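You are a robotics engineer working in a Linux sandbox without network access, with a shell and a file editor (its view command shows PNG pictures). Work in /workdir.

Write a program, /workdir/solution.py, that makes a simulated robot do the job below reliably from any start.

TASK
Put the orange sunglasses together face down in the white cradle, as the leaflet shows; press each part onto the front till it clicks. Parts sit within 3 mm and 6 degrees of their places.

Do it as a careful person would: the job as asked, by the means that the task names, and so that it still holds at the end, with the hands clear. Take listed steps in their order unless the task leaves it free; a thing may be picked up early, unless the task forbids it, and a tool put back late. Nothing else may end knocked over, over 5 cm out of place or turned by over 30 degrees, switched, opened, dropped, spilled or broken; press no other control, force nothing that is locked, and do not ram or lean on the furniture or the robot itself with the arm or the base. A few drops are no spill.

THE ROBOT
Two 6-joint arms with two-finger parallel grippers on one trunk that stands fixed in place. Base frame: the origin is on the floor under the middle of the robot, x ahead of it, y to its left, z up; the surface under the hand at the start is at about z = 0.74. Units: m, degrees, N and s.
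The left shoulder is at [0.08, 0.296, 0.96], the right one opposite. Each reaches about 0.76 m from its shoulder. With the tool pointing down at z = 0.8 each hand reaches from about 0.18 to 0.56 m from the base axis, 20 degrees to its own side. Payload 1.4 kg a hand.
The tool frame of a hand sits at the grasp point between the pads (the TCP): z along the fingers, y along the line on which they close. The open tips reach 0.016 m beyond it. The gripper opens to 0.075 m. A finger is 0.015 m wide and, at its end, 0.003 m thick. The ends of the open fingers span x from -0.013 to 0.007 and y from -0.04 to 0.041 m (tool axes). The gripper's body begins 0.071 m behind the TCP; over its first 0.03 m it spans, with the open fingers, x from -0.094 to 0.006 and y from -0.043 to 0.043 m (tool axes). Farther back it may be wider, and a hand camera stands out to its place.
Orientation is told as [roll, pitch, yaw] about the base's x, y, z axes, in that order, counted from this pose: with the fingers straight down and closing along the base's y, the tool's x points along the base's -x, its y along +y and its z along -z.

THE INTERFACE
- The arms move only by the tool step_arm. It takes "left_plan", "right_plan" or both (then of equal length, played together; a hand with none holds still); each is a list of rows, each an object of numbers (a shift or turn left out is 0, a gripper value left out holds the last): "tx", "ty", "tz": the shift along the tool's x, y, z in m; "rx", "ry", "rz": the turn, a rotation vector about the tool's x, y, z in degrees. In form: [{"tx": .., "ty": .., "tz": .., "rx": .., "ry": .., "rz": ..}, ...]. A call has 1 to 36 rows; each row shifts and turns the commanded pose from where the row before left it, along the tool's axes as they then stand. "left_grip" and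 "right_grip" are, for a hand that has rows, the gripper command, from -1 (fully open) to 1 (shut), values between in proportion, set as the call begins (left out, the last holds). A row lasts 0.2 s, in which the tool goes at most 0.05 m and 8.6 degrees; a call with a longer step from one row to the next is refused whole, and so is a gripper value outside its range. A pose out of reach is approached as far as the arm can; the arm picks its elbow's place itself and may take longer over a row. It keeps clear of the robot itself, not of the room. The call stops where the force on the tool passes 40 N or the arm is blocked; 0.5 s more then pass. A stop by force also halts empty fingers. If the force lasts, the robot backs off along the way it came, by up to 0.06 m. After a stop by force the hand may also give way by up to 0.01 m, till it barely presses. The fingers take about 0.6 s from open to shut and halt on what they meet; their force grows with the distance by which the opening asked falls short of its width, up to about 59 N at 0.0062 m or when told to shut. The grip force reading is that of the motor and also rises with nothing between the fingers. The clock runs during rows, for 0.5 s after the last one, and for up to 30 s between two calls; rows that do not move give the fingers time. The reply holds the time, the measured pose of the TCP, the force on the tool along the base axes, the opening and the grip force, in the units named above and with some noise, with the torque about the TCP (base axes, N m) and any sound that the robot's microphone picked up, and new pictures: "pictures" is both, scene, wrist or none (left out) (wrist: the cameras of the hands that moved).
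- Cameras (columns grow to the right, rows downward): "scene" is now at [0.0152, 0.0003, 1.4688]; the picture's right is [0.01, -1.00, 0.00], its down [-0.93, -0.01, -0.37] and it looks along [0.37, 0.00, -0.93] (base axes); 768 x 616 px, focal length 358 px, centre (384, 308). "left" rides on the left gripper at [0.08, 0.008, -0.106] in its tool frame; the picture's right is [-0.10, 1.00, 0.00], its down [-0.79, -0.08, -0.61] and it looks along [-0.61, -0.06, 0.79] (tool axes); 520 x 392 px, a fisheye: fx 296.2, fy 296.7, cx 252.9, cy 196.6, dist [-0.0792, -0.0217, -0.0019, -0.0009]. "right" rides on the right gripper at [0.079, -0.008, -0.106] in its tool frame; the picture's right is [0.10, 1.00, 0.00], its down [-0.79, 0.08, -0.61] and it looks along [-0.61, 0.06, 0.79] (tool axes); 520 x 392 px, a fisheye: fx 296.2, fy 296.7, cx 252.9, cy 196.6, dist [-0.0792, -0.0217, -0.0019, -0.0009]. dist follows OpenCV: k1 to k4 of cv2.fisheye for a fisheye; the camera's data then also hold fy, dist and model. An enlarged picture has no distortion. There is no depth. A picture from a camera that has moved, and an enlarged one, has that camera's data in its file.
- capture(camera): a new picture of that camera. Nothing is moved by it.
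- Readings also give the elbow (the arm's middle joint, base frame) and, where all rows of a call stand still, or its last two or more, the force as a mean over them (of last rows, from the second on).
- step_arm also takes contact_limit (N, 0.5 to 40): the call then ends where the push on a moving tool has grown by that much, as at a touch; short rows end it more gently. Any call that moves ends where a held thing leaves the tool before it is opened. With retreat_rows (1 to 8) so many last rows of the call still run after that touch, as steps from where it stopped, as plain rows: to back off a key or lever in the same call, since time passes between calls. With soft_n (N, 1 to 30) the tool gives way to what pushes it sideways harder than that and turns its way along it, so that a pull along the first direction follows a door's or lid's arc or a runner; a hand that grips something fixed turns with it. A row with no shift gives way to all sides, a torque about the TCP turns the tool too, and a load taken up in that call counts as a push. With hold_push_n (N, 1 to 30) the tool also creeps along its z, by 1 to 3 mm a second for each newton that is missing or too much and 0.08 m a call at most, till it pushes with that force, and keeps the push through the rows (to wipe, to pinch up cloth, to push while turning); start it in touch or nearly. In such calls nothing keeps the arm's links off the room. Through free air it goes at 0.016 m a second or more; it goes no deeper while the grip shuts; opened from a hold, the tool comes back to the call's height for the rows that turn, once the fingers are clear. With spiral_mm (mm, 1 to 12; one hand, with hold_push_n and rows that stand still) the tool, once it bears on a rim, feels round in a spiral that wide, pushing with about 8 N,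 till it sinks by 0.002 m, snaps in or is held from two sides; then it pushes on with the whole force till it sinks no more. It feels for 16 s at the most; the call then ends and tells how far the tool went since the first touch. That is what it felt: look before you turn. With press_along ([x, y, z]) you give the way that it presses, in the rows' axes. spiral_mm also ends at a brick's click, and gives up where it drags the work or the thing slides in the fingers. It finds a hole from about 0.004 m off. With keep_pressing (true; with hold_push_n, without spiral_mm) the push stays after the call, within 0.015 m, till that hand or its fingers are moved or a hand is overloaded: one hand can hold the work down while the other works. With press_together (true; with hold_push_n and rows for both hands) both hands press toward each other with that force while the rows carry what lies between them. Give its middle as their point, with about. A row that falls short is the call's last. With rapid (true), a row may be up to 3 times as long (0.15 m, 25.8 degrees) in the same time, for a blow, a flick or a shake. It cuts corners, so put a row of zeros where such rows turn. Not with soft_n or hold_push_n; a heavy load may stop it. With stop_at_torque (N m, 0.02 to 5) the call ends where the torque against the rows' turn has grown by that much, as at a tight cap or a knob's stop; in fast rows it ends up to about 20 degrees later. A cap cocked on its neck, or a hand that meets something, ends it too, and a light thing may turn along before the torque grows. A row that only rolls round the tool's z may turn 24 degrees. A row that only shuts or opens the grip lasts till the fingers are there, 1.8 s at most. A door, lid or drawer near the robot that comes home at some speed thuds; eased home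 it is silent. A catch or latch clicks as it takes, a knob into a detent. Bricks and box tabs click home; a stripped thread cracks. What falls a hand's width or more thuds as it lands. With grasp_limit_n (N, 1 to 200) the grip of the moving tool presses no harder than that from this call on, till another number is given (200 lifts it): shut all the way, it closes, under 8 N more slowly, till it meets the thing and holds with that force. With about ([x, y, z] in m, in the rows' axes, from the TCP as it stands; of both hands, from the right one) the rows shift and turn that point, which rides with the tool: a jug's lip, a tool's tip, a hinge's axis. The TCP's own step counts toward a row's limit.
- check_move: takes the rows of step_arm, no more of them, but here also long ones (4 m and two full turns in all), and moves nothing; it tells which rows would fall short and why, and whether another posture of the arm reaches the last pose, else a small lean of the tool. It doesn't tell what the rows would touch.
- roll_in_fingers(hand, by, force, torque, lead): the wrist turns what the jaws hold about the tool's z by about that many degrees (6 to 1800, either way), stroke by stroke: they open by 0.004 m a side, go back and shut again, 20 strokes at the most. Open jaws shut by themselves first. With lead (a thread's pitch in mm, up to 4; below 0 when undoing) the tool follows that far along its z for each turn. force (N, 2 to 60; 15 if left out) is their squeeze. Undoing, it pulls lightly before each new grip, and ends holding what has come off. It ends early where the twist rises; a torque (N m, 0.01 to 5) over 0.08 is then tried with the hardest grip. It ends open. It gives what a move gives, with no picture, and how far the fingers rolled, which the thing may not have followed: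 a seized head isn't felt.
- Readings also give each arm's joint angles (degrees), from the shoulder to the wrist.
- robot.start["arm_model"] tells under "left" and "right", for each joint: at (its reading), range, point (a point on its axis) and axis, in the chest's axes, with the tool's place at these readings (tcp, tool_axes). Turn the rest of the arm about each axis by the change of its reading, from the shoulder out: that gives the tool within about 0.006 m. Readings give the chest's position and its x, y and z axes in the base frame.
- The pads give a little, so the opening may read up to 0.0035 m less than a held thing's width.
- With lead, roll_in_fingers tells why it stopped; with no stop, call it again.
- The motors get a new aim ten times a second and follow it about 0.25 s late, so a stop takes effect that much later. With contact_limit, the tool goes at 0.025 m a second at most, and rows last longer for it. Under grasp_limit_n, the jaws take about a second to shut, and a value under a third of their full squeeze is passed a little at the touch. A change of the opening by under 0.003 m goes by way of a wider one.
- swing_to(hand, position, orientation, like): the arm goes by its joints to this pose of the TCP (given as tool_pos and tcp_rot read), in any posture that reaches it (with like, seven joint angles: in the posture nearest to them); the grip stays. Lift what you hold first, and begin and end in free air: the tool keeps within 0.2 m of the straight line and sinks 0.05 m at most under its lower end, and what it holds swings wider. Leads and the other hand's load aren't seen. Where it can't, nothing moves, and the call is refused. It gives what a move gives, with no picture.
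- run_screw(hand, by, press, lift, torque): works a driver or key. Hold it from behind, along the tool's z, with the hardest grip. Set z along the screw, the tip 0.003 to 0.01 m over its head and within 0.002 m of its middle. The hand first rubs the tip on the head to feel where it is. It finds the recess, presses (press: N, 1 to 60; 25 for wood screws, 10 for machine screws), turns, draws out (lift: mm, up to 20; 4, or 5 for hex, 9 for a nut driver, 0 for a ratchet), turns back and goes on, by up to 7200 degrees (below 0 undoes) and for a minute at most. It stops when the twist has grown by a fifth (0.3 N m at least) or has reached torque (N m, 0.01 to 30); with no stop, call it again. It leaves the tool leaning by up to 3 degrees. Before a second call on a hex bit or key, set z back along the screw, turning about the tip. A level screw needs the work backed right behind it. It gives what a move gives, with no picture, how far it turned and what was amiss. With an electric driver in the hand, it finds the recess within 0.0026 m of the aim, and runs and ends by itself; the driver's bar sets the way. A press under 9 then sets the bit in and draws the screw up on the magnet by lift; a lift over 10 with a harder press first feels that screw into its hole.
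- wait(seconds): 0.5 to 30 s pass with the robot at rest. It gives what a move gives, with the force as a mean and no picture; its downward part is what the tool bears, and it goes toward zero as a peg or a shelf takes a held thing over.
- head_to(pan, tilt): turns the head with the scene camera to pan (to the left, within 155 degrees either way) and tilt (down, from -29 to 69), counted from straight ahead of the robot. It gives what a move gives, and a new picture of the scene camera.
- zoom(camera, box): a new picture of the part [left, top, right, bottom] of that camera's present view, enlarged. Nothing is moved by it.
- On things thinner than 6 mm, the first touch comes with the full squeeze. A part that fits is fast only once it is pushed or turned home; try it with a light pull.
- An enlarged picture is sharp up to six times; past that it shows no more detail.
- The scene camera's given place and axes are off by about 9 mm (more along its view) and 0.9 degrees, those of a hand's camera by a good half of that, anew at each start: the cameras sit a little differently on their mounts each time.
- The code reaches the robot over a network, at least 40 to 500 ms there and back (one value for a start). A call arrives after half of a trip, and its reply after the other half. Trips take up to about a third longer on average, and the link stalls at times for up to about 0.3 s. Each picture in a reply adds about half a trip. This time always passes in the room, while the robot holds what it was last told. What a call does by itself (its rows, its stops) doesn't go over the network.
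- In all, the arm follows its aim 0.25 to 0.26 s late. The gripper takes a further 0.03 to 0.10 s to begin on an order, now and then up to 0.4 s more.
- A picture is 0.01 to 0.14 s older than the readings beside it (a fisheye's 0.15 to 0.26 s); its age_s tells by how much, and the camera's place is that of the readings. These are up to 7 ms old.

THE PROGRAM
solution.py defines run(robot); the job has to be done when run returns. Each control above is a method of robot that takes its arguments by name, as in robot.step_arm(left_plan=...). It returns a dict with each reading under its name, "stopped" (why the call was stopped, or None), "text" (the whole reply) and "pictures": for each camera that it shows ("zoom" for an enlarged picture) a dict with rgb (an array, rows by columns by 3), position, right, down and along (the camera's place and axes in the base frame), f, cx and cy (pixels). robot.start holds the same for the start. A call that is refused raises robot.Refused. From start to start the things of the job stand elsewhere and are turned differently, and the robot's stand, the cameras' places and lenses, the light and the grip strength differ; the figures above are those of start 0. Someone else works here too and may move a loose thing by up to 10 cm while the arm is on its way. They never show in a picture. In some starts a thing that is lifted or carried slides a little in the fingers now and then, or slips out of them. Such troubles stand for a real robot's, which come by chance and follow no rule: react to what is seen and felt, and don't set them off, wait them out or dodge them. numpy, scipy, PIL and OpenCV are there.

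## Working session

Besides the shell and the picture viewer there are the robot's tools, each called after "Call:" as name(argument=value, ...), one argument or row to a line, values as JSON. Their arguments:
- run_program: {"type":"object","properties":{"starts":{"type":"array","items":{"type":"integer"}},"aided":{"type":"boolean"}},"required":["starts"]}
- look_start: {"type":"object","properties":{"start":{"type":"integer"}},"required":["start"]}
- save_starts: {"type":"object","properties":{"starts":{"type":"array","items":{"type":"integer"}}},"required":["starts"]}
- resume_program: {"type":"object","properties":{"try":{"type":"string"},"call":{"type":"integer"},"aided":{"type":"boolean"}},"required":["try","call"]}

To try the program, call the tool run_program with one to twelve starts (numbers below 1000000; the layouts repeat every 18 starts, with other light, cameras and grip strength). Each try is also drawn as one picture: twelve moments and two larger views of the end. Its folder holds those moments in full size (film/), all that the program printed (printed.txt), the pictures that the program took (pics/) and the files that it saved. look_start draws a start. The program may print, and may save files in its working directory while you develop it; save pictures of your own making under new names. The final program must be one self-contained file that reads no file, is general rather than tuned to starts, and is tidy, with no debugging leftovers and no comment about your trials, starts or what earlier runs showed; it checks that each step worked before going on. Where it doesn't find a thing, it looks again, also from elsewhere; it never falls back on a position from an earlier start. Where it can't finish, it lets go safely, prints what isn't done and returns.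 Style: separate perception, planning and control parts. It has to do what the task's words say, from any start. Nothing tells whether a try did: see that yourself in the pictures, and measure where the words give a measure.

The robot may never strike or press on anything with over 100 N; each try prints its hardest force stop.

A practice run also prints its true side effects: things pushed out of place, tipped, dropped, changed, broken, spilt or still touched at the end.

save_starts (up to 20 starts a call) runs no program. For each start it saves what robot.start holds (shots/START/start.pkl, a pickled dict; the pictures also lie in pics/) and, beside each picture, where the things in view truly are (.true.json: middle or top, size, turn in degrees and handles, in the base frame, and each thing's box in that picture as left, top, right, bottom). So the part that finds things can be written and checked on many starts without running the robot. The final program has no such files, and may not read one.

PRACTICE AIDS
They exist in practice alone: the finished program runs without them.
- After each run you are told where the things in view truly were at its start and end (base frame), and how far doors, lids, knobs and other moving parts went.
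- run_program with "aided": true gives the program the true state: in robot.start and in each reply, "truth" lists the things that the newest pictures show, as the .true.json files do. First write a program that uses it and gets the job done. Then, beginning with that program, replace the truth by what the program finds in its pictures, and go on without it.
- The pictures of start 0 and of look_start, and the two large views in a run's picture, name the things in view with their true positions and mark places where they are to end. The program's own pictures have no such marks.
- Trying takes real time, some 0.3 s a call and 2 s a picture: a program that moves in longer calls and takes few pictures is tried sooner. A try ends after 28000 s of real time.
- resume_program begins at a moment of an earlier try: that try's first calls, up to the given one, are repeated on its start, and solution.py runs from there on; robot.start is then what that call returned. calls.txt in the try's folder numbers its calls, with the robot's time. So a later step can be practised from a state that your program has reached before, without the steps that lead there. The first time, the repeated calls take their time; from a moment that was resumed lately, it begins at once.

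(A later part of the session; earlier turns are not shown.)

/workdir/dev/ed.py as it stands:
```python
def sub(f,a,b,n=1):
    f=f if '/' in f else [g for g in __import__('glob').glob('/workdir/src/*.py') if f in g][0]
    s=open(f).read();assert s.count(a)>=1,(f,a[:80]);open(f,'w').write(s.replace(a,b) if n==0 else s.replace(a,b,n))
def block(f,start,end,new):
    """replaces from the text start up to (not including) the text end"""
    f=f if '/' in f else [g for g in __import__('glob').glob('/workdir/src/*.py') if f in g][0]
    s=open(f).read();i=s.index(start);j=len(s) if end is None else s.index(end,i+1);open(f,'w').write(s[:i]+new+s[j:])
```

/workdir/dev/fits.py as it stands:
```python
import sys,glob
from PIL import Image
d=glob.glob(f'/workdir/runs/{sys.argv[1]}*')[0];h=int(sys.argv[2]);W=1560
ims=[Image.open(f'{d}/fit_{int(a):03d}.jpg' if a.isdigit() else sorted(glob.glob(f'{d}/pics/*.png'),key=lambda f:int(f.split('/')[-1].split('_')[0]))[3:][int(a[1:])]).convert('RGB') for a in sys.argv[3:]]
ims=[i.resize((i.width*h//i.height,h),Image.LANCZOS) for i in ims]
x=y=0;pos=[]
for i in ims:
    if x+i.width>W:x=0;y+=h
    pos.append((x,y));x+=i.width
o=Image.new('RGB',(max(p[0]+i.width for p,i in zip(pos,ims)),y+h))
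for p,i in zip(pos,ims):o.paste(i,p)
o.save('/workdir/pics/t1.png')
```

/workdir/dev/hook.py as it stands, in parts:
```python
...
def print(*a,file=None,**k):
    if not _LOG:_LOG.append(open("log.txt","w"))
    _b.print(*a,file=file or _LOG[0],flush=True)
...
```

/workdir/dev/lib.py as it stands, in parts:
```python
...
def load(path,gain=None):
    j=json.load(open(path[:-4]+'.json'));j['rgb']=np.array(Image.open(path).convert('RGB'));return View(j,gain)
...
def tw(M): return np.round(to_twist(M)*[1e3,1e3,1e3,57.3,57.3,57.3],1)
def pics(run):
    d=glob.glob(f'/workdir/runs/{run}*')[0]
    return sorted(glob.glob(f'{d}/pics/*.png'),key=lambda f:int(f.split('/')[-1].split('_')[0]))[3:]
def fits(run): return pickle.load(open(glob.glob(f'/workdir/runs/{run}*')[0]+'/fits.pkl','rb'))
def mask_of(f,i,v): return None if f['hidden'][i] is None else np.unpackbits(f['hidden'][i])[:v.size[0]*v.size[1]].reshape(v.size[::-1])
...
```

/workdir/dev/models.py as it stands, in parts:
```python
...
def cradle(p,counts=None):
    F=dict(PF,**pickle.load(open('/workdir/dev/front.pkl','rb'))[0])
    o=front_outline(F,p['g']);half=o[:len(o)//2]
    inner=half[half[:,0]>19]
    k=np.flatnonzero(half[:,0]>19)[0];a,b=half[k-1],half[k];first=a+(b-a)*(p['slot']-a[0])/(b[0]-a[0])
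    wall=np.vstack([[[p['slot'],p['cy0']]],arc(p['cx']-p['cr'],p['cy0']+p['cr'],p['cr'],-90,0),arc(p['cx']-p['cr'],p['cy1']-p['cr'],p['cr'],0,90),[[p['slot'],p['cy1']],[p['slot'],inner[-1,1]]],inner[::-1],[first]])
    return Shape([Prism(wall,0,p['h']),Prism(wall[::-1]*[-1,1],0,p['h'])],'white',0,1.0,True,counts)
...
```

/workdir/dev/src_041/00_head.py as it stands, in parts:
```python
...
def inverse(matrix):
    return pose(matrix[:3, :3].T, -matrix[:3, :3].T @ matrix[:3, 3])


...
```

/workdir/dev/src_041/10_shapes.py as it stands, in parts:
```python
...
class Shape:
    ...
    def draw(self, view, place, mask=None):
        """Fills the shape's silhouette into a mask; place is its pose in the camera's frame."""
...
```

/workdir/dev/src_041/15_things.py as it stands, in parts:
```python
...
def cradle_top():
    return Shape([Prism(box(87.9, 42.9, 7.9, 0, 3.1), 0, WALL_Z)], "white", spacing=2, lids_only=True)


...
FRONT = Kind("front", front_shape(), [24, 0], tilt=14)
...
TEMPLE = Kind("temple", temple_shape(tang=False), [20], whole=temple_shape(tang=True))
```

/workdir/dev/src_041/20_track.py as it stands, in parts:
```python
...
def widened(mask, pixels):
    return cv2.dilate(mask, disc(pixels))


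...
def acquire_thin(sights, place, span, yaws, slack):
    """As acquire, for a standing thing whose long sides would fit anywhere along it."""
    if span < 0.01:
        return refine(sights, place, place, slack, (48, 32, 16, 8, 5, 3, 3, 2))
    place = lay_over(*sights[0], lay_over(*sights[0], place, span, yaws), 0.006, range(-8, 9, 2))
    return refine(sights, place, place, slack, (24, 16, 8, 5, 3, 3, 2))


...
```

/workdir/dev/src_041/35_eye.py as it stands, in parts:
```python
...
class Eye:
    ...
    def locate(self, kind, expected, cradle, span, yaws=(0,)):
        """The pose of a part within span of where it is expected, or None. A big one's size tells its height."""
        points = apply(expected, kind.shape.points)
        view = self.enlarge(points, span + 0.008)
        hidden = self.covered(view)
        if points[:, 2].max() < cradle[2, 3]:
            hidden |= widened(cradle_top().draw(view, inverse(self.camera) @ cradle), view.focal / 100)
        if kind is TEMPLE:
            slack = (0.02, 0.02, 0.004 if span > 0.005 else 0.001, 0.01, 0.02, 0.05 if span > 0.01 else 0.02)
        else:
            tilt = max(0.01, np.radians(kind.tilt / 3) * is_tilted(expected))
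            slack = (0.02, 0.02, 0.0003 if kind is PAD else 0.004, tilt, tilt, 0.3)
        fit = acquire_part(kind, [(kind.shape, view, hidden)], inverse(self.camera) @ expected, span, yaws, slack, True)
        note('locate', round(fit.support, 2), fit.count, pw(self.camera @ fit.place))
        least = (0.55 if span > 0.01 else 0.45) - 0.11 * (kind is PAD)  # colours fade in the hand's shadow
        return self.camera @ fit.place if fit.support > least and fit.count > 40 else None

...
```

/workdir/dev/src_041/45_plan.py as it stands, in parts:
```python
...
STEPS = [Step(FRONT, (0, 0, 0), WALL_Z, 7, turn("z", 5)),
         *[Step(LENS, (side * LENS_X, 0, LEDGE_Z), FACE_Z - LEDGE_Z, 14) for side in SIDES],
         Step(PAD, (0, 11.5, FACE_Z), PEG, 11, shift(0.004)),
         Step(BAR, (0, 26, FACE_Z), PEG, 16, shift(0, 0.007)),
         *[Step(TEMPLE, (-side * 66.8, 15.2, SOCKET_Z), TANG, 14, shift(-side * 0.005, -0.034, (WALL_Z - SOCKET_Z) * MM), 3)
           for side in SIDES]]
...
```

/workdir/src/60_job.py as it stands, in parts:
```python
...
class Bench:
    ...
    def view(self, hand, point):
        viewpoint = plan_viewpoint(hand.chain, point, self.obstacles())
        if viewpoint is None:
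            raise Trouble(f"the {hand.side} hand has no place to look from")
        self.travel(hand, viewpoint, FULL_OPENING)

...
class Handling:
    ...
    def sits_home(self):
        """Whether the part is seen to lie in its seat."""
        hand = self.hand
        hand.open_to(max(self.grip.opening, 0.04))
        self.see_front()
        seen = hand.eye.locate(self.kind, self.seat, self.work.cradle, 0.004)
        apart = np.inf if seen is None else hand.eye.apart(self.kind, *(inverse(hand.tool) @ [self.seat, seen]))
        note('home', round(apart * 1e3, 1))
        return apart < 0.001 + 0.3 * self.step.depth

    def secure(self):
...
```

```bash
cd /workdir; python3 dev/brief.py 041 2>&1 | cut -c1-330
```

```text
##### 041_start2011
 [34 f16] front left 15 0 10 : sssL(-0.1,0.5,-0.)  3x(-0.6,0.1,6.8) 1x(-0.8,-0.2,2.1) G-0.1 6x(-0.9,0.1,4.7) D0.5 1x(-0.6,0.8,-0.5) front ['-0.6', '0.2'] 
 [78 f51] right lens left 25 -90 18 : sssL(1.7,-0.1,1.)  3x(0.3,-0.2,4.4) D2.0 F5! H0.4 
 [114 f82] left lens left 10 -90 7 : sssL(1.,-0.1,-0.2)  3x(0.3,0.2,4.9) D0.8 F3 P8! H0.7 
 [154 f118] nose pad right 15 0 11 : ssS-1.1 ssL(0.,1.7,-0.6)  3x(1.1,-0.3,10.9) 1x(0.8,0.2,4.2) G1.6 2x(0.5,0.,7.7) D1.1! H0.1 
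 [192 f158] brow bar right 35 -90 50 (328.0,-44.0,740.0 yaw 60.0: sssL(0.6,-0.3,0.9) 
 [209 f162] brow bar right 25 90 18 : sssL(-0.3,0.,-0.5)  2x(-0.8,0.6,10.3) 1x(-0.7,0.4,4.7) G1.1 5x(-0.4,-0.,9.5) D0.5! H0.6 check [-0.1  1.2  0.4] True 
 [251 f214] left temple right 35 0 24 : ssssL(-0.2,0.7,-1.2)  1x(1.6,-0.5,13.3)  1x(2.4,0.2,10.8) G-1.8  2x(0.3,-0.2,11.1) D1.3 1x(-0.3,0.5,3.6) P3 P8! H8.4 
 [292 f256] right temple right 15 0 10 : ssssL(-0.2,-0.3,-0.8)  2x(0.3,0.5,14.5)  1x(-0.,-0.2,9.4) G-0.4  5x(0.1,0.1,9.4) D1.2 1x(-0.2,0.1,4.3) P2 P6! H0.3 check [0.2 0.1 0.1] True 
##### 041_start2012
 [34 f16] front left 0 0 0 : sssL(-0.,0.3,0.1)  ** [48 f23] the front slipped out of the fingers 
 [55 f29] front left 0 0 0 : ssssL(-0.1,-0.3,-0.3)  2x(0.1,-1.2,6.9) 1x(-0.5,-1.2,1.9) G0.1 2x(0.2,0.1,3.1) D0.6 1x(-0.5,0.4,-0.5) front ['-0.2', '-0.2'] 
 [90 f55] right lens left 0 -90 0 : sssL(0.7,-0.,-0.1)  4x(-0.2,0.6,3.8) D1.1 F4! H0.3 
 [129 f90] left lens left 0 90 0 : sssL(-0.6,0.1,0.7)  3x(-0.1,-0.3,4.7) D1.4 F6! H0.4 
 [165 f123] nose pad left -10 0 26 (350.4,-15.2,740.0 yaw 120.0: ssS2.0 ssL(0.2,3.,-3.3) 
 [185 f130] nose pad left 0 0 0 : ssS2.7 ssL(-0.1,1.3,0.1)  1x(0.3,1.4,11.2) 1x(0.1,0.4,4.) G1.8 5x(-0.,-0.6,8.7) D1.2! H0.1 
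 [226 f174] brow bar left 5 90 4 : ssssL(1.3,-0.,0.9)  3x(0.2,1.,9.2) 1x(0.4,1.1,4.5) G1.3 2x(0.,0.4,9.3) D0.2! H0.5 check [ 0.8 -0.4  0.6] True 
 [266 f219] left temple left 25 0 19 : ssssL(0.2,-1.5,0.1)  1x(0.3,1.4,15.7)  1x(0.6,1.4,10.5) G-1.5  3x(0.,-0.3,11.9) D-0.5 1x(0.4,0.1,2.3) P4! H0.7 
 [307 f265] right temple right 30 0 21 : ssssL(-0.2,-0.2,-0.8)  2x(0.7,0.2,12.9)  1x(1.3,-0.1,10.7) G-1.7  2x(-0.3,-0.1,11.8) D-0.7 1x(-0.1,0.5,1.8) P2! H8.5 check [0.9 0.2 0.1] True 
##### 041_start2013
 [32 f15] front left 10 0 8 : ssssL(-0.,0.5,-0.1)  2x(-0.1,0.6,6.4) 1x(0.,0.6,2.1) G-0.1 2x(0.4,0.1,5.6) D0.3 1x(0.4,0.6,-0.9) front ['0.4', '0.2'] 
 [67 f41] right lens left 0 -90 0 : sssL(0.8,-0.,0.9)  4x(0.7,0.1,4.9) D1.9 F4 P7! H0.6 
 [104 f76] left lens left 0 -90 0 : sssL(-0.2,-0.,0.2)  5x(0.3,0.6,3.8) D1.4 F4 P9! H1.3 
 [143 f115] nose pad right 15 0 13 : ssS0.4 sssL(0.1,-0.3,0.8)  2x(0.8,0.2,11.) 1x(0.2,1.,4.6) G1.2 4x(0.3,0.4,8.3) D1.1! H0.2 
 [185 f160] brow bar left 0 -90 2 : sssL(-0.5,0.1,-0.5)  3x(0.9,0.,11.7) 1x(0.8,0.4,4.2) G1.6 5x(-0.4,-0.3,7.9) D0.9! H1.5 check [-0.7  0.   0.1] True 
 [230 f216] left temple right 40 0 28 : ssssL(0.,-0.8,0.2)  2x(-0.6,1.7,15.5)  1x(-0.9,2.8,10.5) G-1.5  2x(0.3,0.1,10.8) D1.1 1x(-0.3,0.7,3.7) P3 P7! H7.9 
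 [274 f262] right temple right 10 0 14 : sssssL(-0.3,-0.2,1.8)  2x(0.6,1.,13.9)  1x(0.7,1.1,11.7) G-2.7  2x(0.3,-0.1,11.8) D-0.8 1x(-0.,0.2,2.1) P4! H1.5 check [0.1 0.1 0.1] True 
##### 041_start2014
 [34 f16] front left 0 0 0 : ssssL(-0.,-0.5,1.4)  2x(-0.2,-0.5,6.4) 1x(0.6,-0.3,2.1) G-0.1 3x(0.2,0.3,4.1) D1.4 1x(0.3,1.,0.5) front ['0.7', '0.6'] 
 [70 f44] right lens left 0 -90 0 : sssL(-0.7,-0.,0.3)  5x(0.,0.4,3.8) D1.5 F3! H0.3 
 [107 f83] left lens left 0 -90 0 : sssL(0.5,-0.1,-0.3)  5x(0.,-0.7,4.3) D1.0 F4 P10! H1.1 
 [147 f125] nose pad left 0 180 23 (292.8,146.4,740.0 yaw 150.0: ssS-1.3 ssL(0.3,-1.1,1.2) 
 [169 f130] nose pad left 0 0 0 : ssS-0.4 ssL(-0.,0.5,-0.1)  2x(-0.1,0.4,10.9) 1x(0.2,-0.5,4.1) G1.7 4x(-0.2,0.4,9.1) D1.1! H0.3 
 [211 f174] brow bar left 0 -90 0 : sssL(-0.7,-0.,2.)  3x(0.4,0.2,10.2) 1x(-0.5,-0.1,5.) G0.8 2x(-0.2,-0.4,7.6) D1.5 1x(-0.5,-0.6,0.7) F4! H1.0 check [-1.2  0.1 -0. ] True 
 [256 f226] left temple left 10 0 7 : ssssL(0.1,-0.1,-0.1)  2x(-0.1,0.2,13.6)  1x(0.2,0.3,11.1) G-2.1  6x(0.4,-0.2,11.8) D-0.8 1x(-0.3,-0.2,1.6) P5! H1.1 
 [305 f288] right temple right 20 0 14 : ssssL(0.3,-0.3,-1.5)  1x(1.5,-0.7,13.9)  1x(1.8,-1.,10.3) G-1.3  4x(0.2,0.1,12.2) D0.5 1x(0.,0.1,3.4) P4 P9! H1.5 check [0.7 0.1 0.3] True 
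##### 041_start2015
 [34 f15] front left 0 0 0 : ssssL(-0.,-0.8,0.)  2x(-0.4,0.1,5.5) 1x(-0.9,-1.1,2.1) G-0.1 7x(0.4,-0.2,3.5) D0.3 1x(0.6,0.7,-0.3) front ['0.6', '0.3'] 
 [80 f51] right lens left 0 -90 0 : ssssL(-0.2,-0.1,-0.3)  7x(-0.9,0.,5.8) D0.8 F3 P10! H1.4 
 [125 f103] left lens left 0 -90 0 : sssL(0.1,-0.1,0.7)  4x(0.6,-0.3,3.3) D1.7 F3! H1.0 
 [161 f141] nose pad right 15 0 13 : ssS-0.1 sssL(0.1,-0.7,-1.)  2x(0.,-1.1,9.8) 1x(-0.5,-0.8,4.9) G0.9 2x(0.2,0.,9.2) D0.5! H0.2 
 [199 f184] brow bar right -15 -90 31 (304.0,-80.0,740.0 yaw 30.0: sssL(0.4,0.2,-0.7) 
 [216 f188] brow bar left 0 -90 0 : sssL(0.2,-0.1,-0.7)  3x(0.4,0.3,10.4) 1x(-0.4,0.2,4.5) G1.3 1x(0.1,0.3,8.3) D0.5! H2.6 check [-0.5 -1.  -0.1] True 
 [256 f228] left temple left 30 0 22 : sssL(0.6,1.7,-3.)  2x(1.9,-0.8,14.) L(0.2,1.7,-5.) 1x(2.,1.6,7.7) G1.3  2x(-0.1,0.5,10.4) D-0.3 1x(-0.1,0.3,2.4) P5 P15! H8.7 
 [297 f273] right temple right 10 0 7 : sssssL(-0.4,1.1,-0.2)  2x(-0.6,0.4,15.)  1x(-0.8,0.7,9.2) G-0.2  2x(0.2,-0.5,12.2) D3.2 1x(1.3,-1.7,7.2)  8x(-1.4,1.3,12.1) D-0.7 1x(-0.3,0.1,1.9) P2! H0.9 check [0.7 0.5 0.1] True 
##### 041_start2016
 [33 f20] front left 5 0 5 : sssL(-0.1,0.2,0.8)  2x(0.7,-0.9,7.3) 1x(0.7,-1.1,2.) G0.0 4x(-0.2,0.2,4.9) D0.6 1x(-0.3,0.5,-0.3) front ['-0.3', '0.1'] 
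 [70 f49] right lens left 10 -90 8 : sssL(1.5,-0.1,0.3)  4x(-0.7,-0.,3.7) D0.8 F3 P8! H0.4 
 [107 f84] left lens left 0 -90 0 : sssL(-0.1,0.,1.)  3x(0.3,-0.4,4.4) D1.6 F4 P8! H1.1 
 [141 f115] nose pad right 0 180 25 (326.4,24.8,740.0 yaw 120.0: ssS-1.3 ssssL(-0.2,-1.2,1.3) 
 [166 f122] nose pad left 10 0 7 : ssS-2.0 ssL(-0.,2.,1.2)  2x(0.3,0.7,11.) 1x(0.1,0.6,3.7) G2.1 5x(0.4,0.7,8.4) D1.8 1x(-0.4,-0.2,1.3) H0.3 
 [212 f174] brow bar left 20 -90 20 : ssssL(0.1,0.,-0.5)  3x(0.6,-0.3,11.) 1x(0.4,-0.7,5.3) G0.5 5x(0.3,0.5,9.3) D0.4! H2.4 check [-0.8  0.4  0. ] True 
 [257 f231] left temple right 50 0 35 : sssL(0.3,-1.4,-2.1)  1x(2.1,1.7,13.8)  1x(0.4,4.7,10.4) G-1.4  2x(-0.,0.1,10.6) D0.2 1x(0.1,0.3,2.5) P3 P10! H6.6 
 [296 f272] right temple right 20 0 14 : sssL(-0.3,0.,-1.)  1x(-0.7,0.8,10.5)  1x(-1.2,1.4,9.3) G-0.3  5x(0.1,0.1,11.3) D1.2 1x(-0.4,0.2,3.5) P3! H0.3 check [ 0.7  0.4 -0.2] True 
```

```bash
cd /workdir; grep -B1 " home [6-9]" runs/041*/log.txt | cut -c1-170; a=$(grep " home 8" runs/041_start2011/log.txt | sed 's/.* f\([0-9]*\) .*/\1/'); b=$(grep " home 0.3" runs/041_start2011/log.txt | tail -1| sed 's/.* f\([0-9]*\) .*/\1/'); python3 dev/fits.py 041_start2011 700 $a $b && echo ok
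```

```text
runs/041_start2011/log.txt-[289 f255 p128] locate 0.83 244 (454.6,61.5,776.7 yaw -87.9 tilt 0.3)
runs/041_start2011/log.txt:[289 f255 p128] home 8.4
--
runs/041_start2012/log.txt-[346 f310 p153] locate 0.79 233 (412.5,82.3,777.6 yaw -88.5 tilt 0.5)
runs/041_start2012/log.txt:[346 f310 p153] home 8.5
--
runs/041_start2013/log.txt-[270 f261 p123] locate 0.87 257 (401.7,113.1,776.6 yaw -89.0 tilt 0.3)
runs/041_start2013/log.txt:[270 f261 p123] home 7.9
--
runs/041_start2015/log.txt-[294 f272 p128] locate 0.79 234 (354.3,167.9,777.2 yaw -90.8 tilt 0.6)
runs/041_start2015/log.txt:[294 f272 p128] home 8.7
--
runs/041_start2016/log.txt-[292 f271 p130] locate 0.88 260 (438.7,124.9,777.7 yaw -88.5 tilt 0.3)
runs/041_start2016/log.txt:[292 f271 p130] home 6.6
ok
```

View /workdir/pics/t1.png

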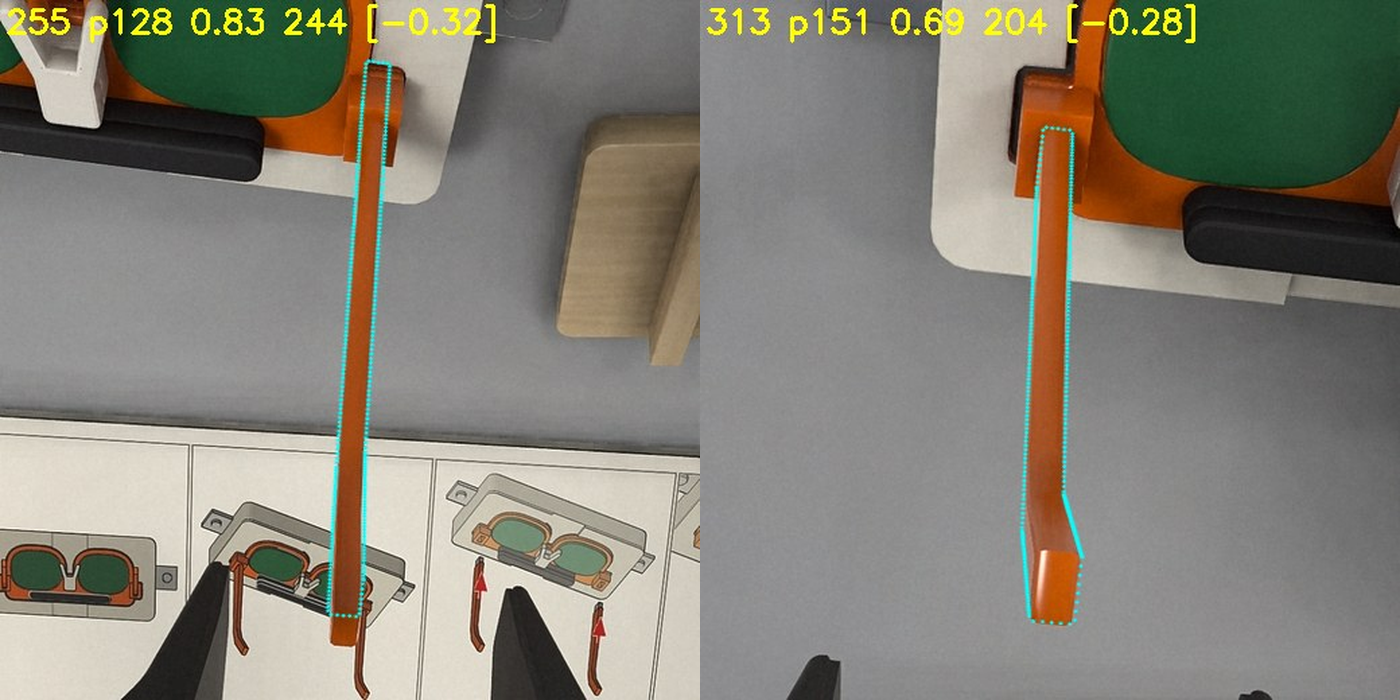

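```bash
cd /workdir; python3 - <<'E'
exec(open('/workdir/dev/ed.py').read())
sub('35_eye','''        if points[:, 2].max() < cradle[2, 3]:
            hidden |= widened(cradle_top().draw(view, inverse(self.camera) @ cradle), view.focal / 100)
''','''        if kind is TEMPLE or points[:, 2].max() < cradle[2, 3]:  # of the same colour, or in the way
            other = FRONT.shape if kind is TEMPLE else cradle_top()
            hidden |= widened(other.draw(view, inverse(self.camera) @ cradle), view.focal / 100)
''')
E
cat > dev/t31.py <<'E'
exec(open('/workdir/dev/lib.py').read())
import re
for d in sorted(glob.glob('/workdir/runs/041_start*')):
    run=os.path.basename(d);F=fits(run);P=pics(run);L=open(d+'/log.txt').read()
    for step,m in zip(STEPS[5:],list(re.finditer(r' f(\d+) p(\d+)\] home (.*)',L))[-2:]):
        f=F[int(m[1])];v=load(P[int(m[2])],f['gain'][0]);h=mask_of(f,0,v)
        h=h|widened(FRONT.shape.draw(v,f['prior']@inverse(step.seat)),v.focal/100)
        g=acquire_thin([(TEMPLE.shape,v,h)],f['prior'],0.004,(0,),f['slack'])
        print(run,m[3],round(g.support,2),tw(inverse(f['prior'])@g.place))
E
python3 dev/t31.py; sed -n '/left temple/,$p' runs/041_start2015/log.txt | cut -c1-170
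```

```text
041_start2011 8.4 0.98 [-0.3  1.4 -0.2  0.   0.1  0.4]
041_start2011 0.3 0.7 [ 0.2  0.1 -0.1  0.1 -0.  -0. ]
041_start2012 0.7 0.85 [ 0.   1.1 -0.2  0.1  0.3  0.1]
041_start2012 8.5 0.98 [ 0.1 -0.8 -0.3  0.1  0.1  0.1]
041_start2013 7.9 0.99 [-0.4  2.  -0.1  0.   0.3  0.3]
041_start2013 1.5 0.89 [ 0.1 -0.6 -0.1 -0.   0.3  0. ]
041_start2014 1.1 0.71 [-0.3 -0.1 -0.1  0.1 -0.1  0.4]
041_start2014 1.5 0.98 [-0.2  0.1 -0.2  0.1  0.1  0.2]
041_start2015 8.7 0.98 [ 0.  -0.9 -0.3  0.1 -0.1 -0.5]
041_start2015 0.9 0.58 [ 0.6 -0.6 -0.1  0.1 -0.1  0.2]
041_start2016 6.6 1.0 [-0.8  8.6 -0.4  0.1  0.2  0.6]
041_start2016 0.3 0.98 [ 0.2  0.2 -0.2  0.1 -0.1  0. ]
[256 f228 p111] == left temple left lean 30 heading 0 cost 22 False
[258 f232 p112] rehearse 0.99 [ 1.8  2.6 -0.2  0.6 -0.4  0.4] 0.99 0.96
[260 f233 p113] locate 0.99 292 (414.0,-131.9,761.9 yaw -116.0 tilt 0.6)
[260 f233 p113] seen [ -2.9  -2.7 -81.2  -4.3  -0.5  -6.4]
[263 f234 p114] locate 1.0 294 (414.5,-130.4,762.2 yaw -117.0 tilt 0.5)
[263 f234 p114] seen [  0.   -2.7 -84.6  -0.1  -0.1  -0.8]
[265 f235 p115] locate 0.94 246 (415.4,-129.6,761.9 yaw -117.4 tilt 0.4)
[265 f235 p115] seen [ 0.3  0.3 -2.9 -0.3  0.2 -0.3]
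[268 f236 p116] load 0.84 0.7 0.0043 [ 0.6  0.  -0.7 -0.  -0.4 -0.1] [ 0.6  1.7 -3.   0.2 -0.4 -0.1]
[270 f237 p117] load 0.79 0.1 0.0043 [-0.2  0.   0.1 -0.   0.1 -0.1] [ 0.5  1.7 -2.8  0.2 -0.3 -0.2]
[273 f245 p119] look [-0.8  4.4 17.8  0.8  0.3  1.1] 0.98 [ 0.2 -0.5 -0.8 -0.2 -0.3 -0.3] 0.99 0.96 [-0.5 -1.9 -0. ] 2.4 
[275 f249 p120] look [ 1.9 -0.8 14.  -0.3 -0.2  0.4] 0.97 [-0.4  0.1 -0.1 -0.  -0.1 -0.1] 0.98 0.95 [-0.6 -2.   0. ] 1.5 
[276 f249 p120] land 3.4 [-4.9, 1.1, 19.5]
[277 f250 p121] load 0.88 1.9 0.0043 [-0.2  0.  -2.2 -0.   0.  -0.1] [ 0.2  1.7 -5.   0.2 -0.3 -0.3]
[278 f254 p122] look [ 2.   1.6  7.7  0.2 -0.2 -0.1] 0.99 [-0.2 -0.8 -1.3 -0.3  0.1 -0. ] 0.99 0.96 [-0.7 -2.  -0.1] 19.5 TOUCH
[278 f254 p122] gauged 1.3
[280 f255 p123] load 0.84 0.2 0.0043 [ 0.1  0.  -0.3 -0.  -0.1 -0.1] [ 0.3  0.5 -4.  -0.7 -0.4 -0.4]
[282 f259 p124] look [-1.3 -5.2 12.9 -0.2  0.3  0. ] 0.97 [ 0.5  0.8  0.4  0.  -0.2 -0.2] 0.98 0.97 [-0.6 -1.8  0. ] 2.7 
[284 f263 p125] look [-0.1  0.5 10.4  0.  -0.  -0.2] 0.97 [-0.1  0.6  0.2  0.1 -0.1 -0.1] 0.98 0.96 [-0.4 -1.8  0.1] 2.0 
[285 f263 p125] down -0.3 [1.0, -1.1, 2.0] clicks 0 elbow 130.4
[286 f267 p126] look [-0.1  0.3  2.4 -0.3  0.2 -0.3] 0.98 [ 0.7 -0.2 -0.2 -0.  -0.1 -0.3] 0.99 0.97 [-0.5 -1.7  0.1] 2.0 
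[287 f267 p126] press 1.1 [-0.7, 0.0, 4.7] 0
[288 f267 p126] press 3.0 [-4.9, 1.2, 15.3] 1
[294 f272 p128] locate 0.79 234 (354.3,167.9,777.2 yaw -90.8 tilt 0.6)
[294 f272 p128] home 8.7
[297 f273 p130] found ['(382.4,-180.0,760.1 yaw -126.8 tilt 5.0)']
[297 f273 p130] == right temple right lean 10 heading 0 cost 7 False
[299 f277 p131] rehearse 0.92 [ 2.2  0.4 -1.4 -0.3  0.2 -0. ] 0.99 0.97
[301 f278 p132] locate 0.65 191 (383.4,-184.4,759.0 yaw -118.9 tilt 5.0)
[301 f278 p132] seen [  5.8   3.6 -83.6   2.   -0.3   7.9]
[303 f279 p133] locate 0.95 280 (383.3,-185.3,758.4 yaw -117.0 tilt 4.8)
[303 f279 p133] seen [  0.5   1.3 -86.8  -0.4  -0.8   2.8]
[305 f280 p134] locate 0.9 265 (381.8,-184.8,758.4 yaw -116.4 tilt 4.6)
[305 f280 p134] seen [-1.6 -2.8 -0.7  0.1 -0.2  0.6]
[307 f281 p135] locate 0.97 278 (382.0,-184.8,758.2 yaw -116.8 tilt 4.8)
[307 f281 p135] seen [ 1.6  1.8  0.6 -0.3  0.3 -0.5]
[309 f282 p136] locate 0.95 279 (382.0,-184.6,758.1 yaw -116.4 tilt 4.7)
[309 f282 p136] seen [ 0.7 -0.9 -0.4 -0.1  0.   0.4]
[312 f283 p137] load 0.95 0.4 0.004 [-0.4  0.  -0.5 -0.   0.2  0.1] [-0.4  1.1 -0.2  0.1  0.2  0.1]
[314 f284 p138] load 0.87 0.1 0.004 [ 0.   0.   0.1 -0.   0.   0.1] [-0.4  1.1 -0.1  0.1  0.2  0.2]
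[317 f292 p140] look [ 4.4  2.9 13.8 -0.  -1.2 -1.1] 0.95 [-0.9 -1.4 -0.  -0.   0.2  0.1] 0.93 0.99 [ 1.  -0.2 -0. ] 1.1 
[319 f296 p141] look [-0.6  0.4 15.  -0.   0.   0.1] 0.96 [-0.3 -0.5 -0.1 -0.   0.1  0. ] 0.94 0.99 [ 1.  -0.2 -0. ] 1.6 
[320 f296 p141] land 3.0 [1.1, 1.9, 11.3]
[321 f297 p142] load 0.73 0.1 0.004 [-0.1  0.   0.2 -0.   0.   0.1] [-0.5  1.1  0.1  0.1  0.2  0.3]
[322 f301 p143] look [-0.8  0.7  9.2 -0.2  0.3  0.4] 0.97 [-0.  -0.4 -0.9 -0.  -0.1  0. ] 0.94 0.99 [ 1.1 -0.3 -0. ] 11.3 TOUCH
[322 f301 p143] gauged -0.2
[324 f302 p144] load 0.7 0.0 0.004 [-0.   0.   0.  -0.   0.   0.1] [-0.5  1.3 -0.1  0.1  0.3  0.4]
[326 f306 p145] look [ 2.1 -1.2 15.1  0.5 -0.1 -0. ] 0.99 [-0.7 -0.7  0.7 -0.3 -0.1  0. ] 0.99 0.98 [1.1 0.1 0. ] 1.4 
[328 f310 p146] look [ 0.2 -0.5 12.2 -0.   0.1  0.2] 0.98 [ 0.7  0.5  0.2 -0.1 -0.1 -0.1] 0.99 0.98 [1.  0.2 0. ] 1.6 
[329 f310 p146] down 3.2 [1.2, 1.9, 12.8] clicks 0 elbow 70.8
[330 f314 p147] look [ 1.3 -1.7  7.2 -0.2 -0.   0.5] 0.97 [ 0.3 -0.2 -1.2 -0.1 -0.1 -0.1] 0.98 0.95 [ 1.   0.4 -0.1] 12.8 TOUCH
[332 f315 p148] load 0.9 0.2 0.004 [ 0.2  0.  -0.3 -0.  -0.1  0.1] [-0.3  1.3 -0.4  0.1  0.1  0.5]
[334 f319 p149] look [ 0.2  0.4 16.8 -0.1 -0.2 -0.6] 0.98 [-0.2  0.3  0.7  0.1  0.2  0.1] 0.99 0.96 [1.  0.2 0. ] 0.9 
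[336 f323 p150] look [ 1.  -0.8 10.9 -0.  -0.2 -0. ] 0.99 [ 0.2  0.3  0.6 -0.  -0.1 -0.1] 0.99 0.98 [1.  0.2 0.1] 0.7 
[338 f327 p151] look [-0.1  0.7 13.9 -0.1  0.  -0.1] 0.98 [-0.4 -0.5  0.1 -0.1  0.   0.1] 0.99 0.96 [1.  0.2 0. ] 1.6 
[340 f331 p152] look [-0.5 -1.2  9.1 -0.   0.  -0. ] 0.98 [ 0.2  0.3  0.8 -0.1 -0.1 -0.1] 0.98 0.98 [1.  0.1 0.1] 1.3 
[342 f335 p153] look [ 0.4  1.  13.   0.1 -0.1 -0.1] 0.99 [ 0.5  0.6 -0.4 -0.1 -0.  -0.1] 0.99 0.97 [1.1 0.2 0. ] 1.9 
[344 f339 p154] look [-1.1  0.8 11.6 -0.   0.3  0.1] 0.98 [-0.  -0.2  0.  -0.  -0.1  0. ] 0.99 0.97 [1.1 0.2 0. ] 1.1 
[346 f343 p155] look [ 2.5 -0.6 11.6 -0.1 -0.5  0. ] 0.98 [-0.1 -0.1  0.7 -0.1 -0.   0. ] 0.99 0.97 [1.1 0.2 0. ] 1.9 
[348 f347 p156] look [-1.4  1.3 12.1  0.2  0.3  0.2] 0.98 [ 0.3 -0.2 -0.2 -0.2 -0.2 -0. ] 0.99 0.97 [1.1 0.2 0. ] 2.3 
[349 f347 p156] down -0.7 [-0.3, -0.9, 0.8] clicks 0 elbow 70.6
[350 f351 p157] look [-0.3  0.1  1.9 -0.1  0.2  0.1] 0.96 [-0.4 -0.2 -0.  -0.1 -0.2 -0.1] 0.96 0.98 [0.8 0.3 0.3] 0.8 
[351 f351 p157] press -0.1 [0.6, 0.4, 1.7] 1
[356 f356 p159] locate 0.6 178 (370.4,34.4,776.7 yaw -89.4 tilt 0.2)
[356 f356 p159] home 0.9
[358 f360 p160] check [0.7 0.5 0.1] True
```

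```bash
cd /workdir; python3 dev/fits.py 041_start2015 500 228 273 233 235 278 279 282 && echo ok; grep found runs/041*/log.txt | grep -E ",7(59|60|61)\.[0-9] " | cut -c1-190
```

```text
ok
runs/041_start2011/log.txt:[251 f214 p111] found ['(502.4,-194.1,760.0 yaw -102.2 tilt 0.0)', '(492.1,-253.7,760.0 yaw -104.1 tilt 0.0)']
runs/041_start2011/log.txt:[292 f256 p130] found ['(492.1,-253.7,760.0 yaw -103.8 tilt 0.0)']
runs/041_start2012/log.txt:[266 f219 p115] found ['(449.4,-111.2,760.0 yaw -100.9 tilt 0.0)', '(458.4,-52.3,760.0 yaw -98.1 tilt 0.0)']
runs/041_start2012/log.txt:[307 f265 p135] found ['(449.4,-111.2,760.0 yaw -101.1 tilt 0.0)']
runs/041_start2013/log.txt:[230 f216 p105] found ['(517.0,-167.0,760.0 yaw -74.1 tilt 0.0)', '(499.6,-111.9,760.0 yaw -73.9 tilt 0.0)']
runs/041_start2013/log.txt:[274 f262 p125] found ['(516.9,-167.0,760.0 yaw -74.4 tilt 0.0)']
runs/041_start2014/log.txt:[256 f226 p112] found ['(363.0,-108.8,760.0 yaw -53.8 tilt 0.0)', '(328.0,-61.6,760.0 yaw -53.8 tilt 0.0)']
runs/041_start2014/log.txt:[305 f288 p136] found ['(363.0,-108.8,760.0 yaw -53.9 tilt 0.0)']
runs/041_start2015/log.txt:[256 f228 p111] found ['(381.0,-178.8,760.1 yaw -126.4 tilt 4.9)', '(415.5,-129.4,760.0 yaw -108.7 tilt 0.0)']
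runs/041_start2015/log.txt:[297 f273 p130] found ['(382.4,-180.0,760.1 yaw -126.8 tilt 5.0)']
runs/041_start2016/log.txt:[257 f231 p114] found ['(475.9,-171.3,760.0 yaw -97.4 tilt 0.0)', '(472.4,-230.4,760.0 yaw -97.0 tilt 0.0)']
runs/041_start2016/log.txt:[296 f272 p132] found ['(472.4,-230.4,760.0 yaw -97.0 tilt 0.0)']
```

View /workdir/pics/t1.png

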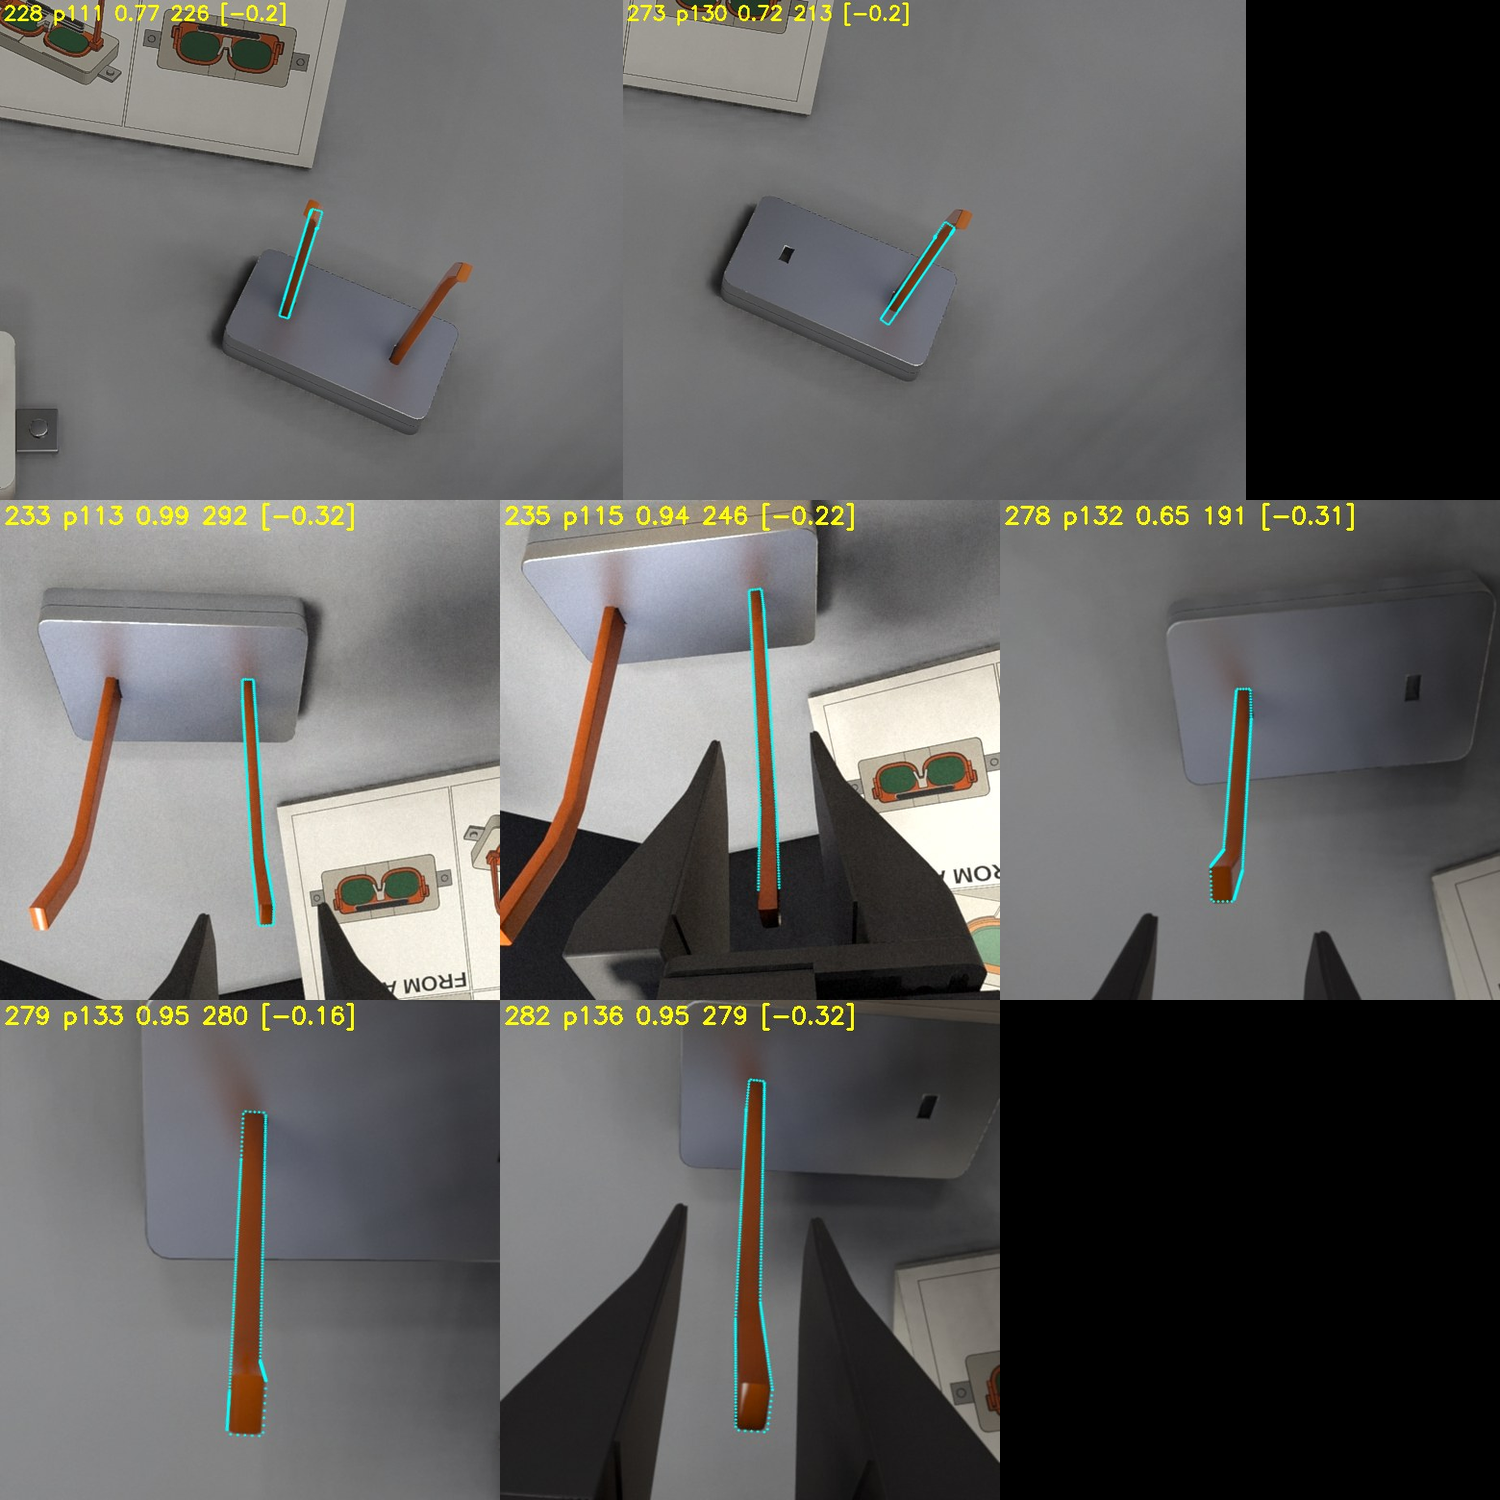

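```bash
cd /workdir; python3 - <<'E'
exec(open('/workdir/dev/ed.py').read())
sub('35_eye','0.01, 0.02, 0.05 if span > 0.01','0.01, 0.03, 0.05 if span > 0.01')
sub('60_job','''        return apart < 0.001 + 0.3 * self.step.depth
''','''        return apart < (0.012 if self.kind is TEMPLE else 0.001 + 0.3 * self.step.depth)  # it stands only if it is in
''')
E
grep -B7 -A12 "nose pad slipped" runs/035_start64/log.txt | cut -c1-150; grep -B6 -A10 "bar slipped" runs/025_start25/log.txt | cut -c1-150; for r in 023_start9 029_start32 035_start64 035_start70 041_start2012 029_start31 024_start22 027_start45; do echo $r; grep -B2 -A2 slipped runs/$r/log.txt | cut -c1-130 | grep -v "^--" | head -12; done
```

```text
[183 f142 p79] locate 0.75 138 (510.4,-337.4,736.7 yaw 15.6 tilt 0.1)
[183 f142 p79] seen [ 1.8 -0.6 -0.3  0.2 -0.2  0.6]
[185 f143 p80] locate 0.67 125 (510.4,-336.8,736.6 yaw 15.4 tilt 0.1)
[185 f143 p80] seen [-0.6 -0.3 -1.9 -0.2  0.2 -0. ]
[187 f144 p81] locate 0.76 141 (510.3,-336.3,736.5 yaw 15.5 tilt 0.1)
[187 f144 p81] seen [ 0.5 -0.1  1.   0.1  0.3 -0.1]
[190 f145 p82] load 0.74 0.2 0.0125 [ 0.1  0.  -0.2  0.2 -0.3  0.6] [ 0.1  0.2  1.2  0.5 -0.3  0.6]
[191 f145 p82] TROUBLE the nose pad slipped out of the fingers
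[201 f150 p88] found []
[209 f157 p96] found []
[219 f166 p106] found []
[231 f177 p118] found []
[245 f190 p132] found []
[245 f190 p132] TROUBLE no nose pad is to be seen
[251 f195 p138] found []
[259 f202 p146] found []
[269 f211 p156] found []
[281 f222 p168] found []
[295 f235 p182] found []
[295 f235 p182] TROUBLE no nose pad is to be seen
[458 f369 p207] seen [  1.8  -4.6 -49.6  -0.    0.6   0.7]
[461 f370 p208] locate 0.81 170 (416.6,-21.8,738.7 yaw -57.3 tilt 1.0)
[461 f370 p208] seen [-10.2   0.1 -13.9  -0.5   1.    0.1]
[463 f371 p209] locate 0.83 175 (417.0,-21.8,738.6 yaw -57.2 tilt 0.8)
[463 f371 p209] seen [-0.1 -0.9 -0.   0.3 -0.2 -0.2]
[466 f372 p210] load 0.96 0.5 0.0081 [ 0.8  0.1  0.1 -0.3 -0.1 -0.3] [ 0.1  0.1  0.5 -0.3  0.3 -0.3]
[467 f372 p210] TROUBLE the brow bar slipped out of the fingers
[473 f373 p212] found ['(435.7,-29.5,740.0 yaw 123.7 tilt 0.0)']
[473 f373 p212] == brow bar left lean 40 heading -90 cost 32 False
[475 f374 p213] locate 0.92 194 (437.6,-31.1,739.5 yaw -56.1 tilt 0.4)
[475 f374 p213] seen [  5.7  -5.7 -50.3   0.    0.9   1.1]
[478 f375 p214] locate 0.71 149 (438.5,-31.4,738.7 yaw -56.1 tilt 1.1)
[478 f375 p214] seen [ -9.4  -0.6 -11.5  -0.1   0.7   0.3]
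[480 f376 p215] locate 0.7 148 (439.1,-30.5,738.7 yaw -55.9 tilt 0.8)
[480 f376 p215] seen [ 0.4 -1.  -0.8  0.3 -0.3 -0.3]
[483 f377 p216] load 0.98 1.8 0.0081 [ 3.2  0.   0.6 -0.  -0.3 -0.2] [ 1.5  0.  -0.6 -0.   0.3 -0.2]
[485 f378 p217] load 0.96 0.1 0.0081 [-0.5 -0.   0.3 -0.2  0.   0.2] [ 1.1  0.  -0.4 -0.2  0.4 -0. ]
023_start9
[37 f18 p20] locate 0.97 646 (414.2,309.5,762.4 yaw -86.1 tilt 0.3)
[37 f18 p20] seen [0.2 0.2 0.1 0.  0.  0.2]
[39 f18 p20] TROUBLE the front slipped out of the fingers
[45 f19 p22] found ['(401.1,316.8,764.0 yaw -85.5 tilt 0.0)']
[45 f19 p22] == front left lean 0 heading 0 cost 0 False
029_start32
[39 f18 p20] seen [ 1.1 -0.3 -0.6 -0.2  0.4 -0.3]
[42 f19 p21] load 1.0 0.5 0.0218 [ 0.5  0.1  0.  -0.3  0.  -0. ] [ 0.   1.4 -0.2  0.1 -0.  -0.1]
[43 f19 p21] TROUBLE the front slipped out of the fingers
[50 f21 p24] found []
[53 f23 p27] found []
035_start64
[42 f24 p22] locate 0.97 738 (593.5,274.7,762.5 yaw -71.8 tilt 0.6)
[42 f24 p22] seen [-0.4 -0.2 -0.1  0.   0.   0. ]
[44 f24 p22] TROUBLE the front slipped out of the fingers
[50 f25 p24] found ['(592.3,268.3,764.0 yaw -70.1 tilt 0.0)']
[50 f25 p24] == front left lean 25 heading 0 cost 18 False
[187 f144 p81] seen [ 0.5 -0.1  1.   0.1  0.3 -0.1]
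[190 f145 p82] load 0.74 0.2 0.0125 [ 0.1  0.  -0.2  0.2 -0.3  0.6] [ 0.1  0.2  1.2  0.5 -0.3  0.6]
[191 f145 p82] TROUBLE the nose pad slipped out of the fingers
[201 f150 p88] found []
[209 f157 p96] found []
035_start70
[43 f20 p22] locate 0.98 637 (508.5,357.0,762.6 yaw -59.6 tilt 0.5)
[43 f20 p22] seen [-0.6  0.  -0.5  0.   0.  -0. ]
[45 f20 p22] TROUBLE the front slipped out of the fingers
[51 f21 p24] found ['(505.5,349.2,764.0 yaw -60.2 tilt 0.0)']
[51 f21 p24] == front left lean 0 heading 0 cost 0 False
[57 f24 p27] seen [-0.7 -0.1  0.4  0.1 -0.   0. ]
[60 f25 p28] load 1.0 0.8 0.0213 [0.8 0.  0.4 0.3 0.  0.2] [ 0.  -1.5  1.   0.1  0.2  0.2]
[61 f25 p28] TROUBLE the front slipped out of the fingers
[68 f35 p31] found ['(441.5,212.0,754.7 yaw -56.3 tilt 32.6)']
[68 f35 p31] == front left lean 10 heading 0 cost 20 False
041_start2012
[44 f20 p22] load 0.99 1.1 0.0213 [-1.1 -0.4  0.  -0.2  0.1  0.1] [-0.   0.3  0.1 -0.1  0.1  0.1]
[46 f21 p23] load 0.99 0.0 0.0213 [-0.  -0.  -0.   0.  -0.1 -0.1] [-0.   0.3  0.1 -0.1 -0.   0. ]
[48 f23 p24] TROUBLE the front slipped out of the fingers
[55 f29 p27] found ['(401.9,146.0,764.0 yaw -83.8 tilt 0.0)']
[55 f29 p27] == front left lean 0 heading 0 cost 0 False
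029_start31
[126 f87 p56] seen [ 0.   1.3 -0.8  0.1  0.  -0.2]
[129 f90 p57] load 0.95 1.2 0.0396 [ 0.1  1.   0.5  4.1 -0.9 -0.2] [ 1.4 -0.1 -0.4  4.2 -1.  -0. ]
[130 f90 p57] TROUBLE the lens slipped out of the fingers
[137 f91 p59] found ['(355.2,108.6,740.0 yaw -101.3 tilt 0.0)']
[137 f91 p59] == left lens left lean 10 heading -90 cost 7 False
024_start22
[99 f69 p50] locate 0.86 137 (263.9,268.8,763.8 yaw 91.9 tilt 0.3)
[99 f69 p50] seen [-0.6  0.2  0.3  0.1  0.1  0.1]
[101 f69 p50] TROUBLE the lens slipped out of the fingers
[109 f71 p53] found ['(267.3,178.9,764.0 yaw 91.7 tilt 0.0)', '(267.0,267.4,764.0 yaw 93.5 tilt 0.0)']
[109 f71 p53] == right lens left lean 0 heading -90 cost 0 False
[117 f74 p56] locate 0.88 141 (266.9,267.6,763.7 yaw 93.5 tilt 0.3)
[117 f74 p56] seen [-0.1 -0.   0.2  0.2  0.1  0.3]
[119 f74 p56] TROUBLE the lens slipped out of the fingers
[127 f76 p59] found ['(268.8,183.4,764.0 yaw 91.4 tilt 0.0)', '(272.3,271.8,764.0 yaw 94.0 tilt 0.0)']
[127 f76 p59] == right lens left lean 0 heading -90 cost 10 False
027_start45
[160 f101 p70] locate 0.78 124 (347.7,79.4,762.3 yaw -93.6 tilt 0.3)
[160 f101 p70] seen [-0.6 -0.2 -2.1 -0.   0.4  0.1]
[162 f101 p70] TROUBLE the lens slipped out of the fingers
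[168 f102 p72] found ['(348.3,81.0,764.0 yaw 87.0 tilt 0.0)']
[168 f102 p72] == left lens right lean 10 heading 90 cost 17 False
[178 f107 p77] locate 0.65 104 (349.3,82.2,762.1 yaw -93.4 tilt 1.3)
[178 f107 p77] seen [ 0.4 -0.7 -1.6  0.5  0.4 -0.2]
[180 f107 p77] TROUBLE the lens slipped out of the fingers
Stopped, as the lens slipped out of the fingers. Not fitted: left lens, nose pad, brow bar, left temple, right temple.
END frame front [0.36, 0.05, 0.769] -90.0 0
END sun lens [0.358, 0.015, 0.767] -89.0 0
```

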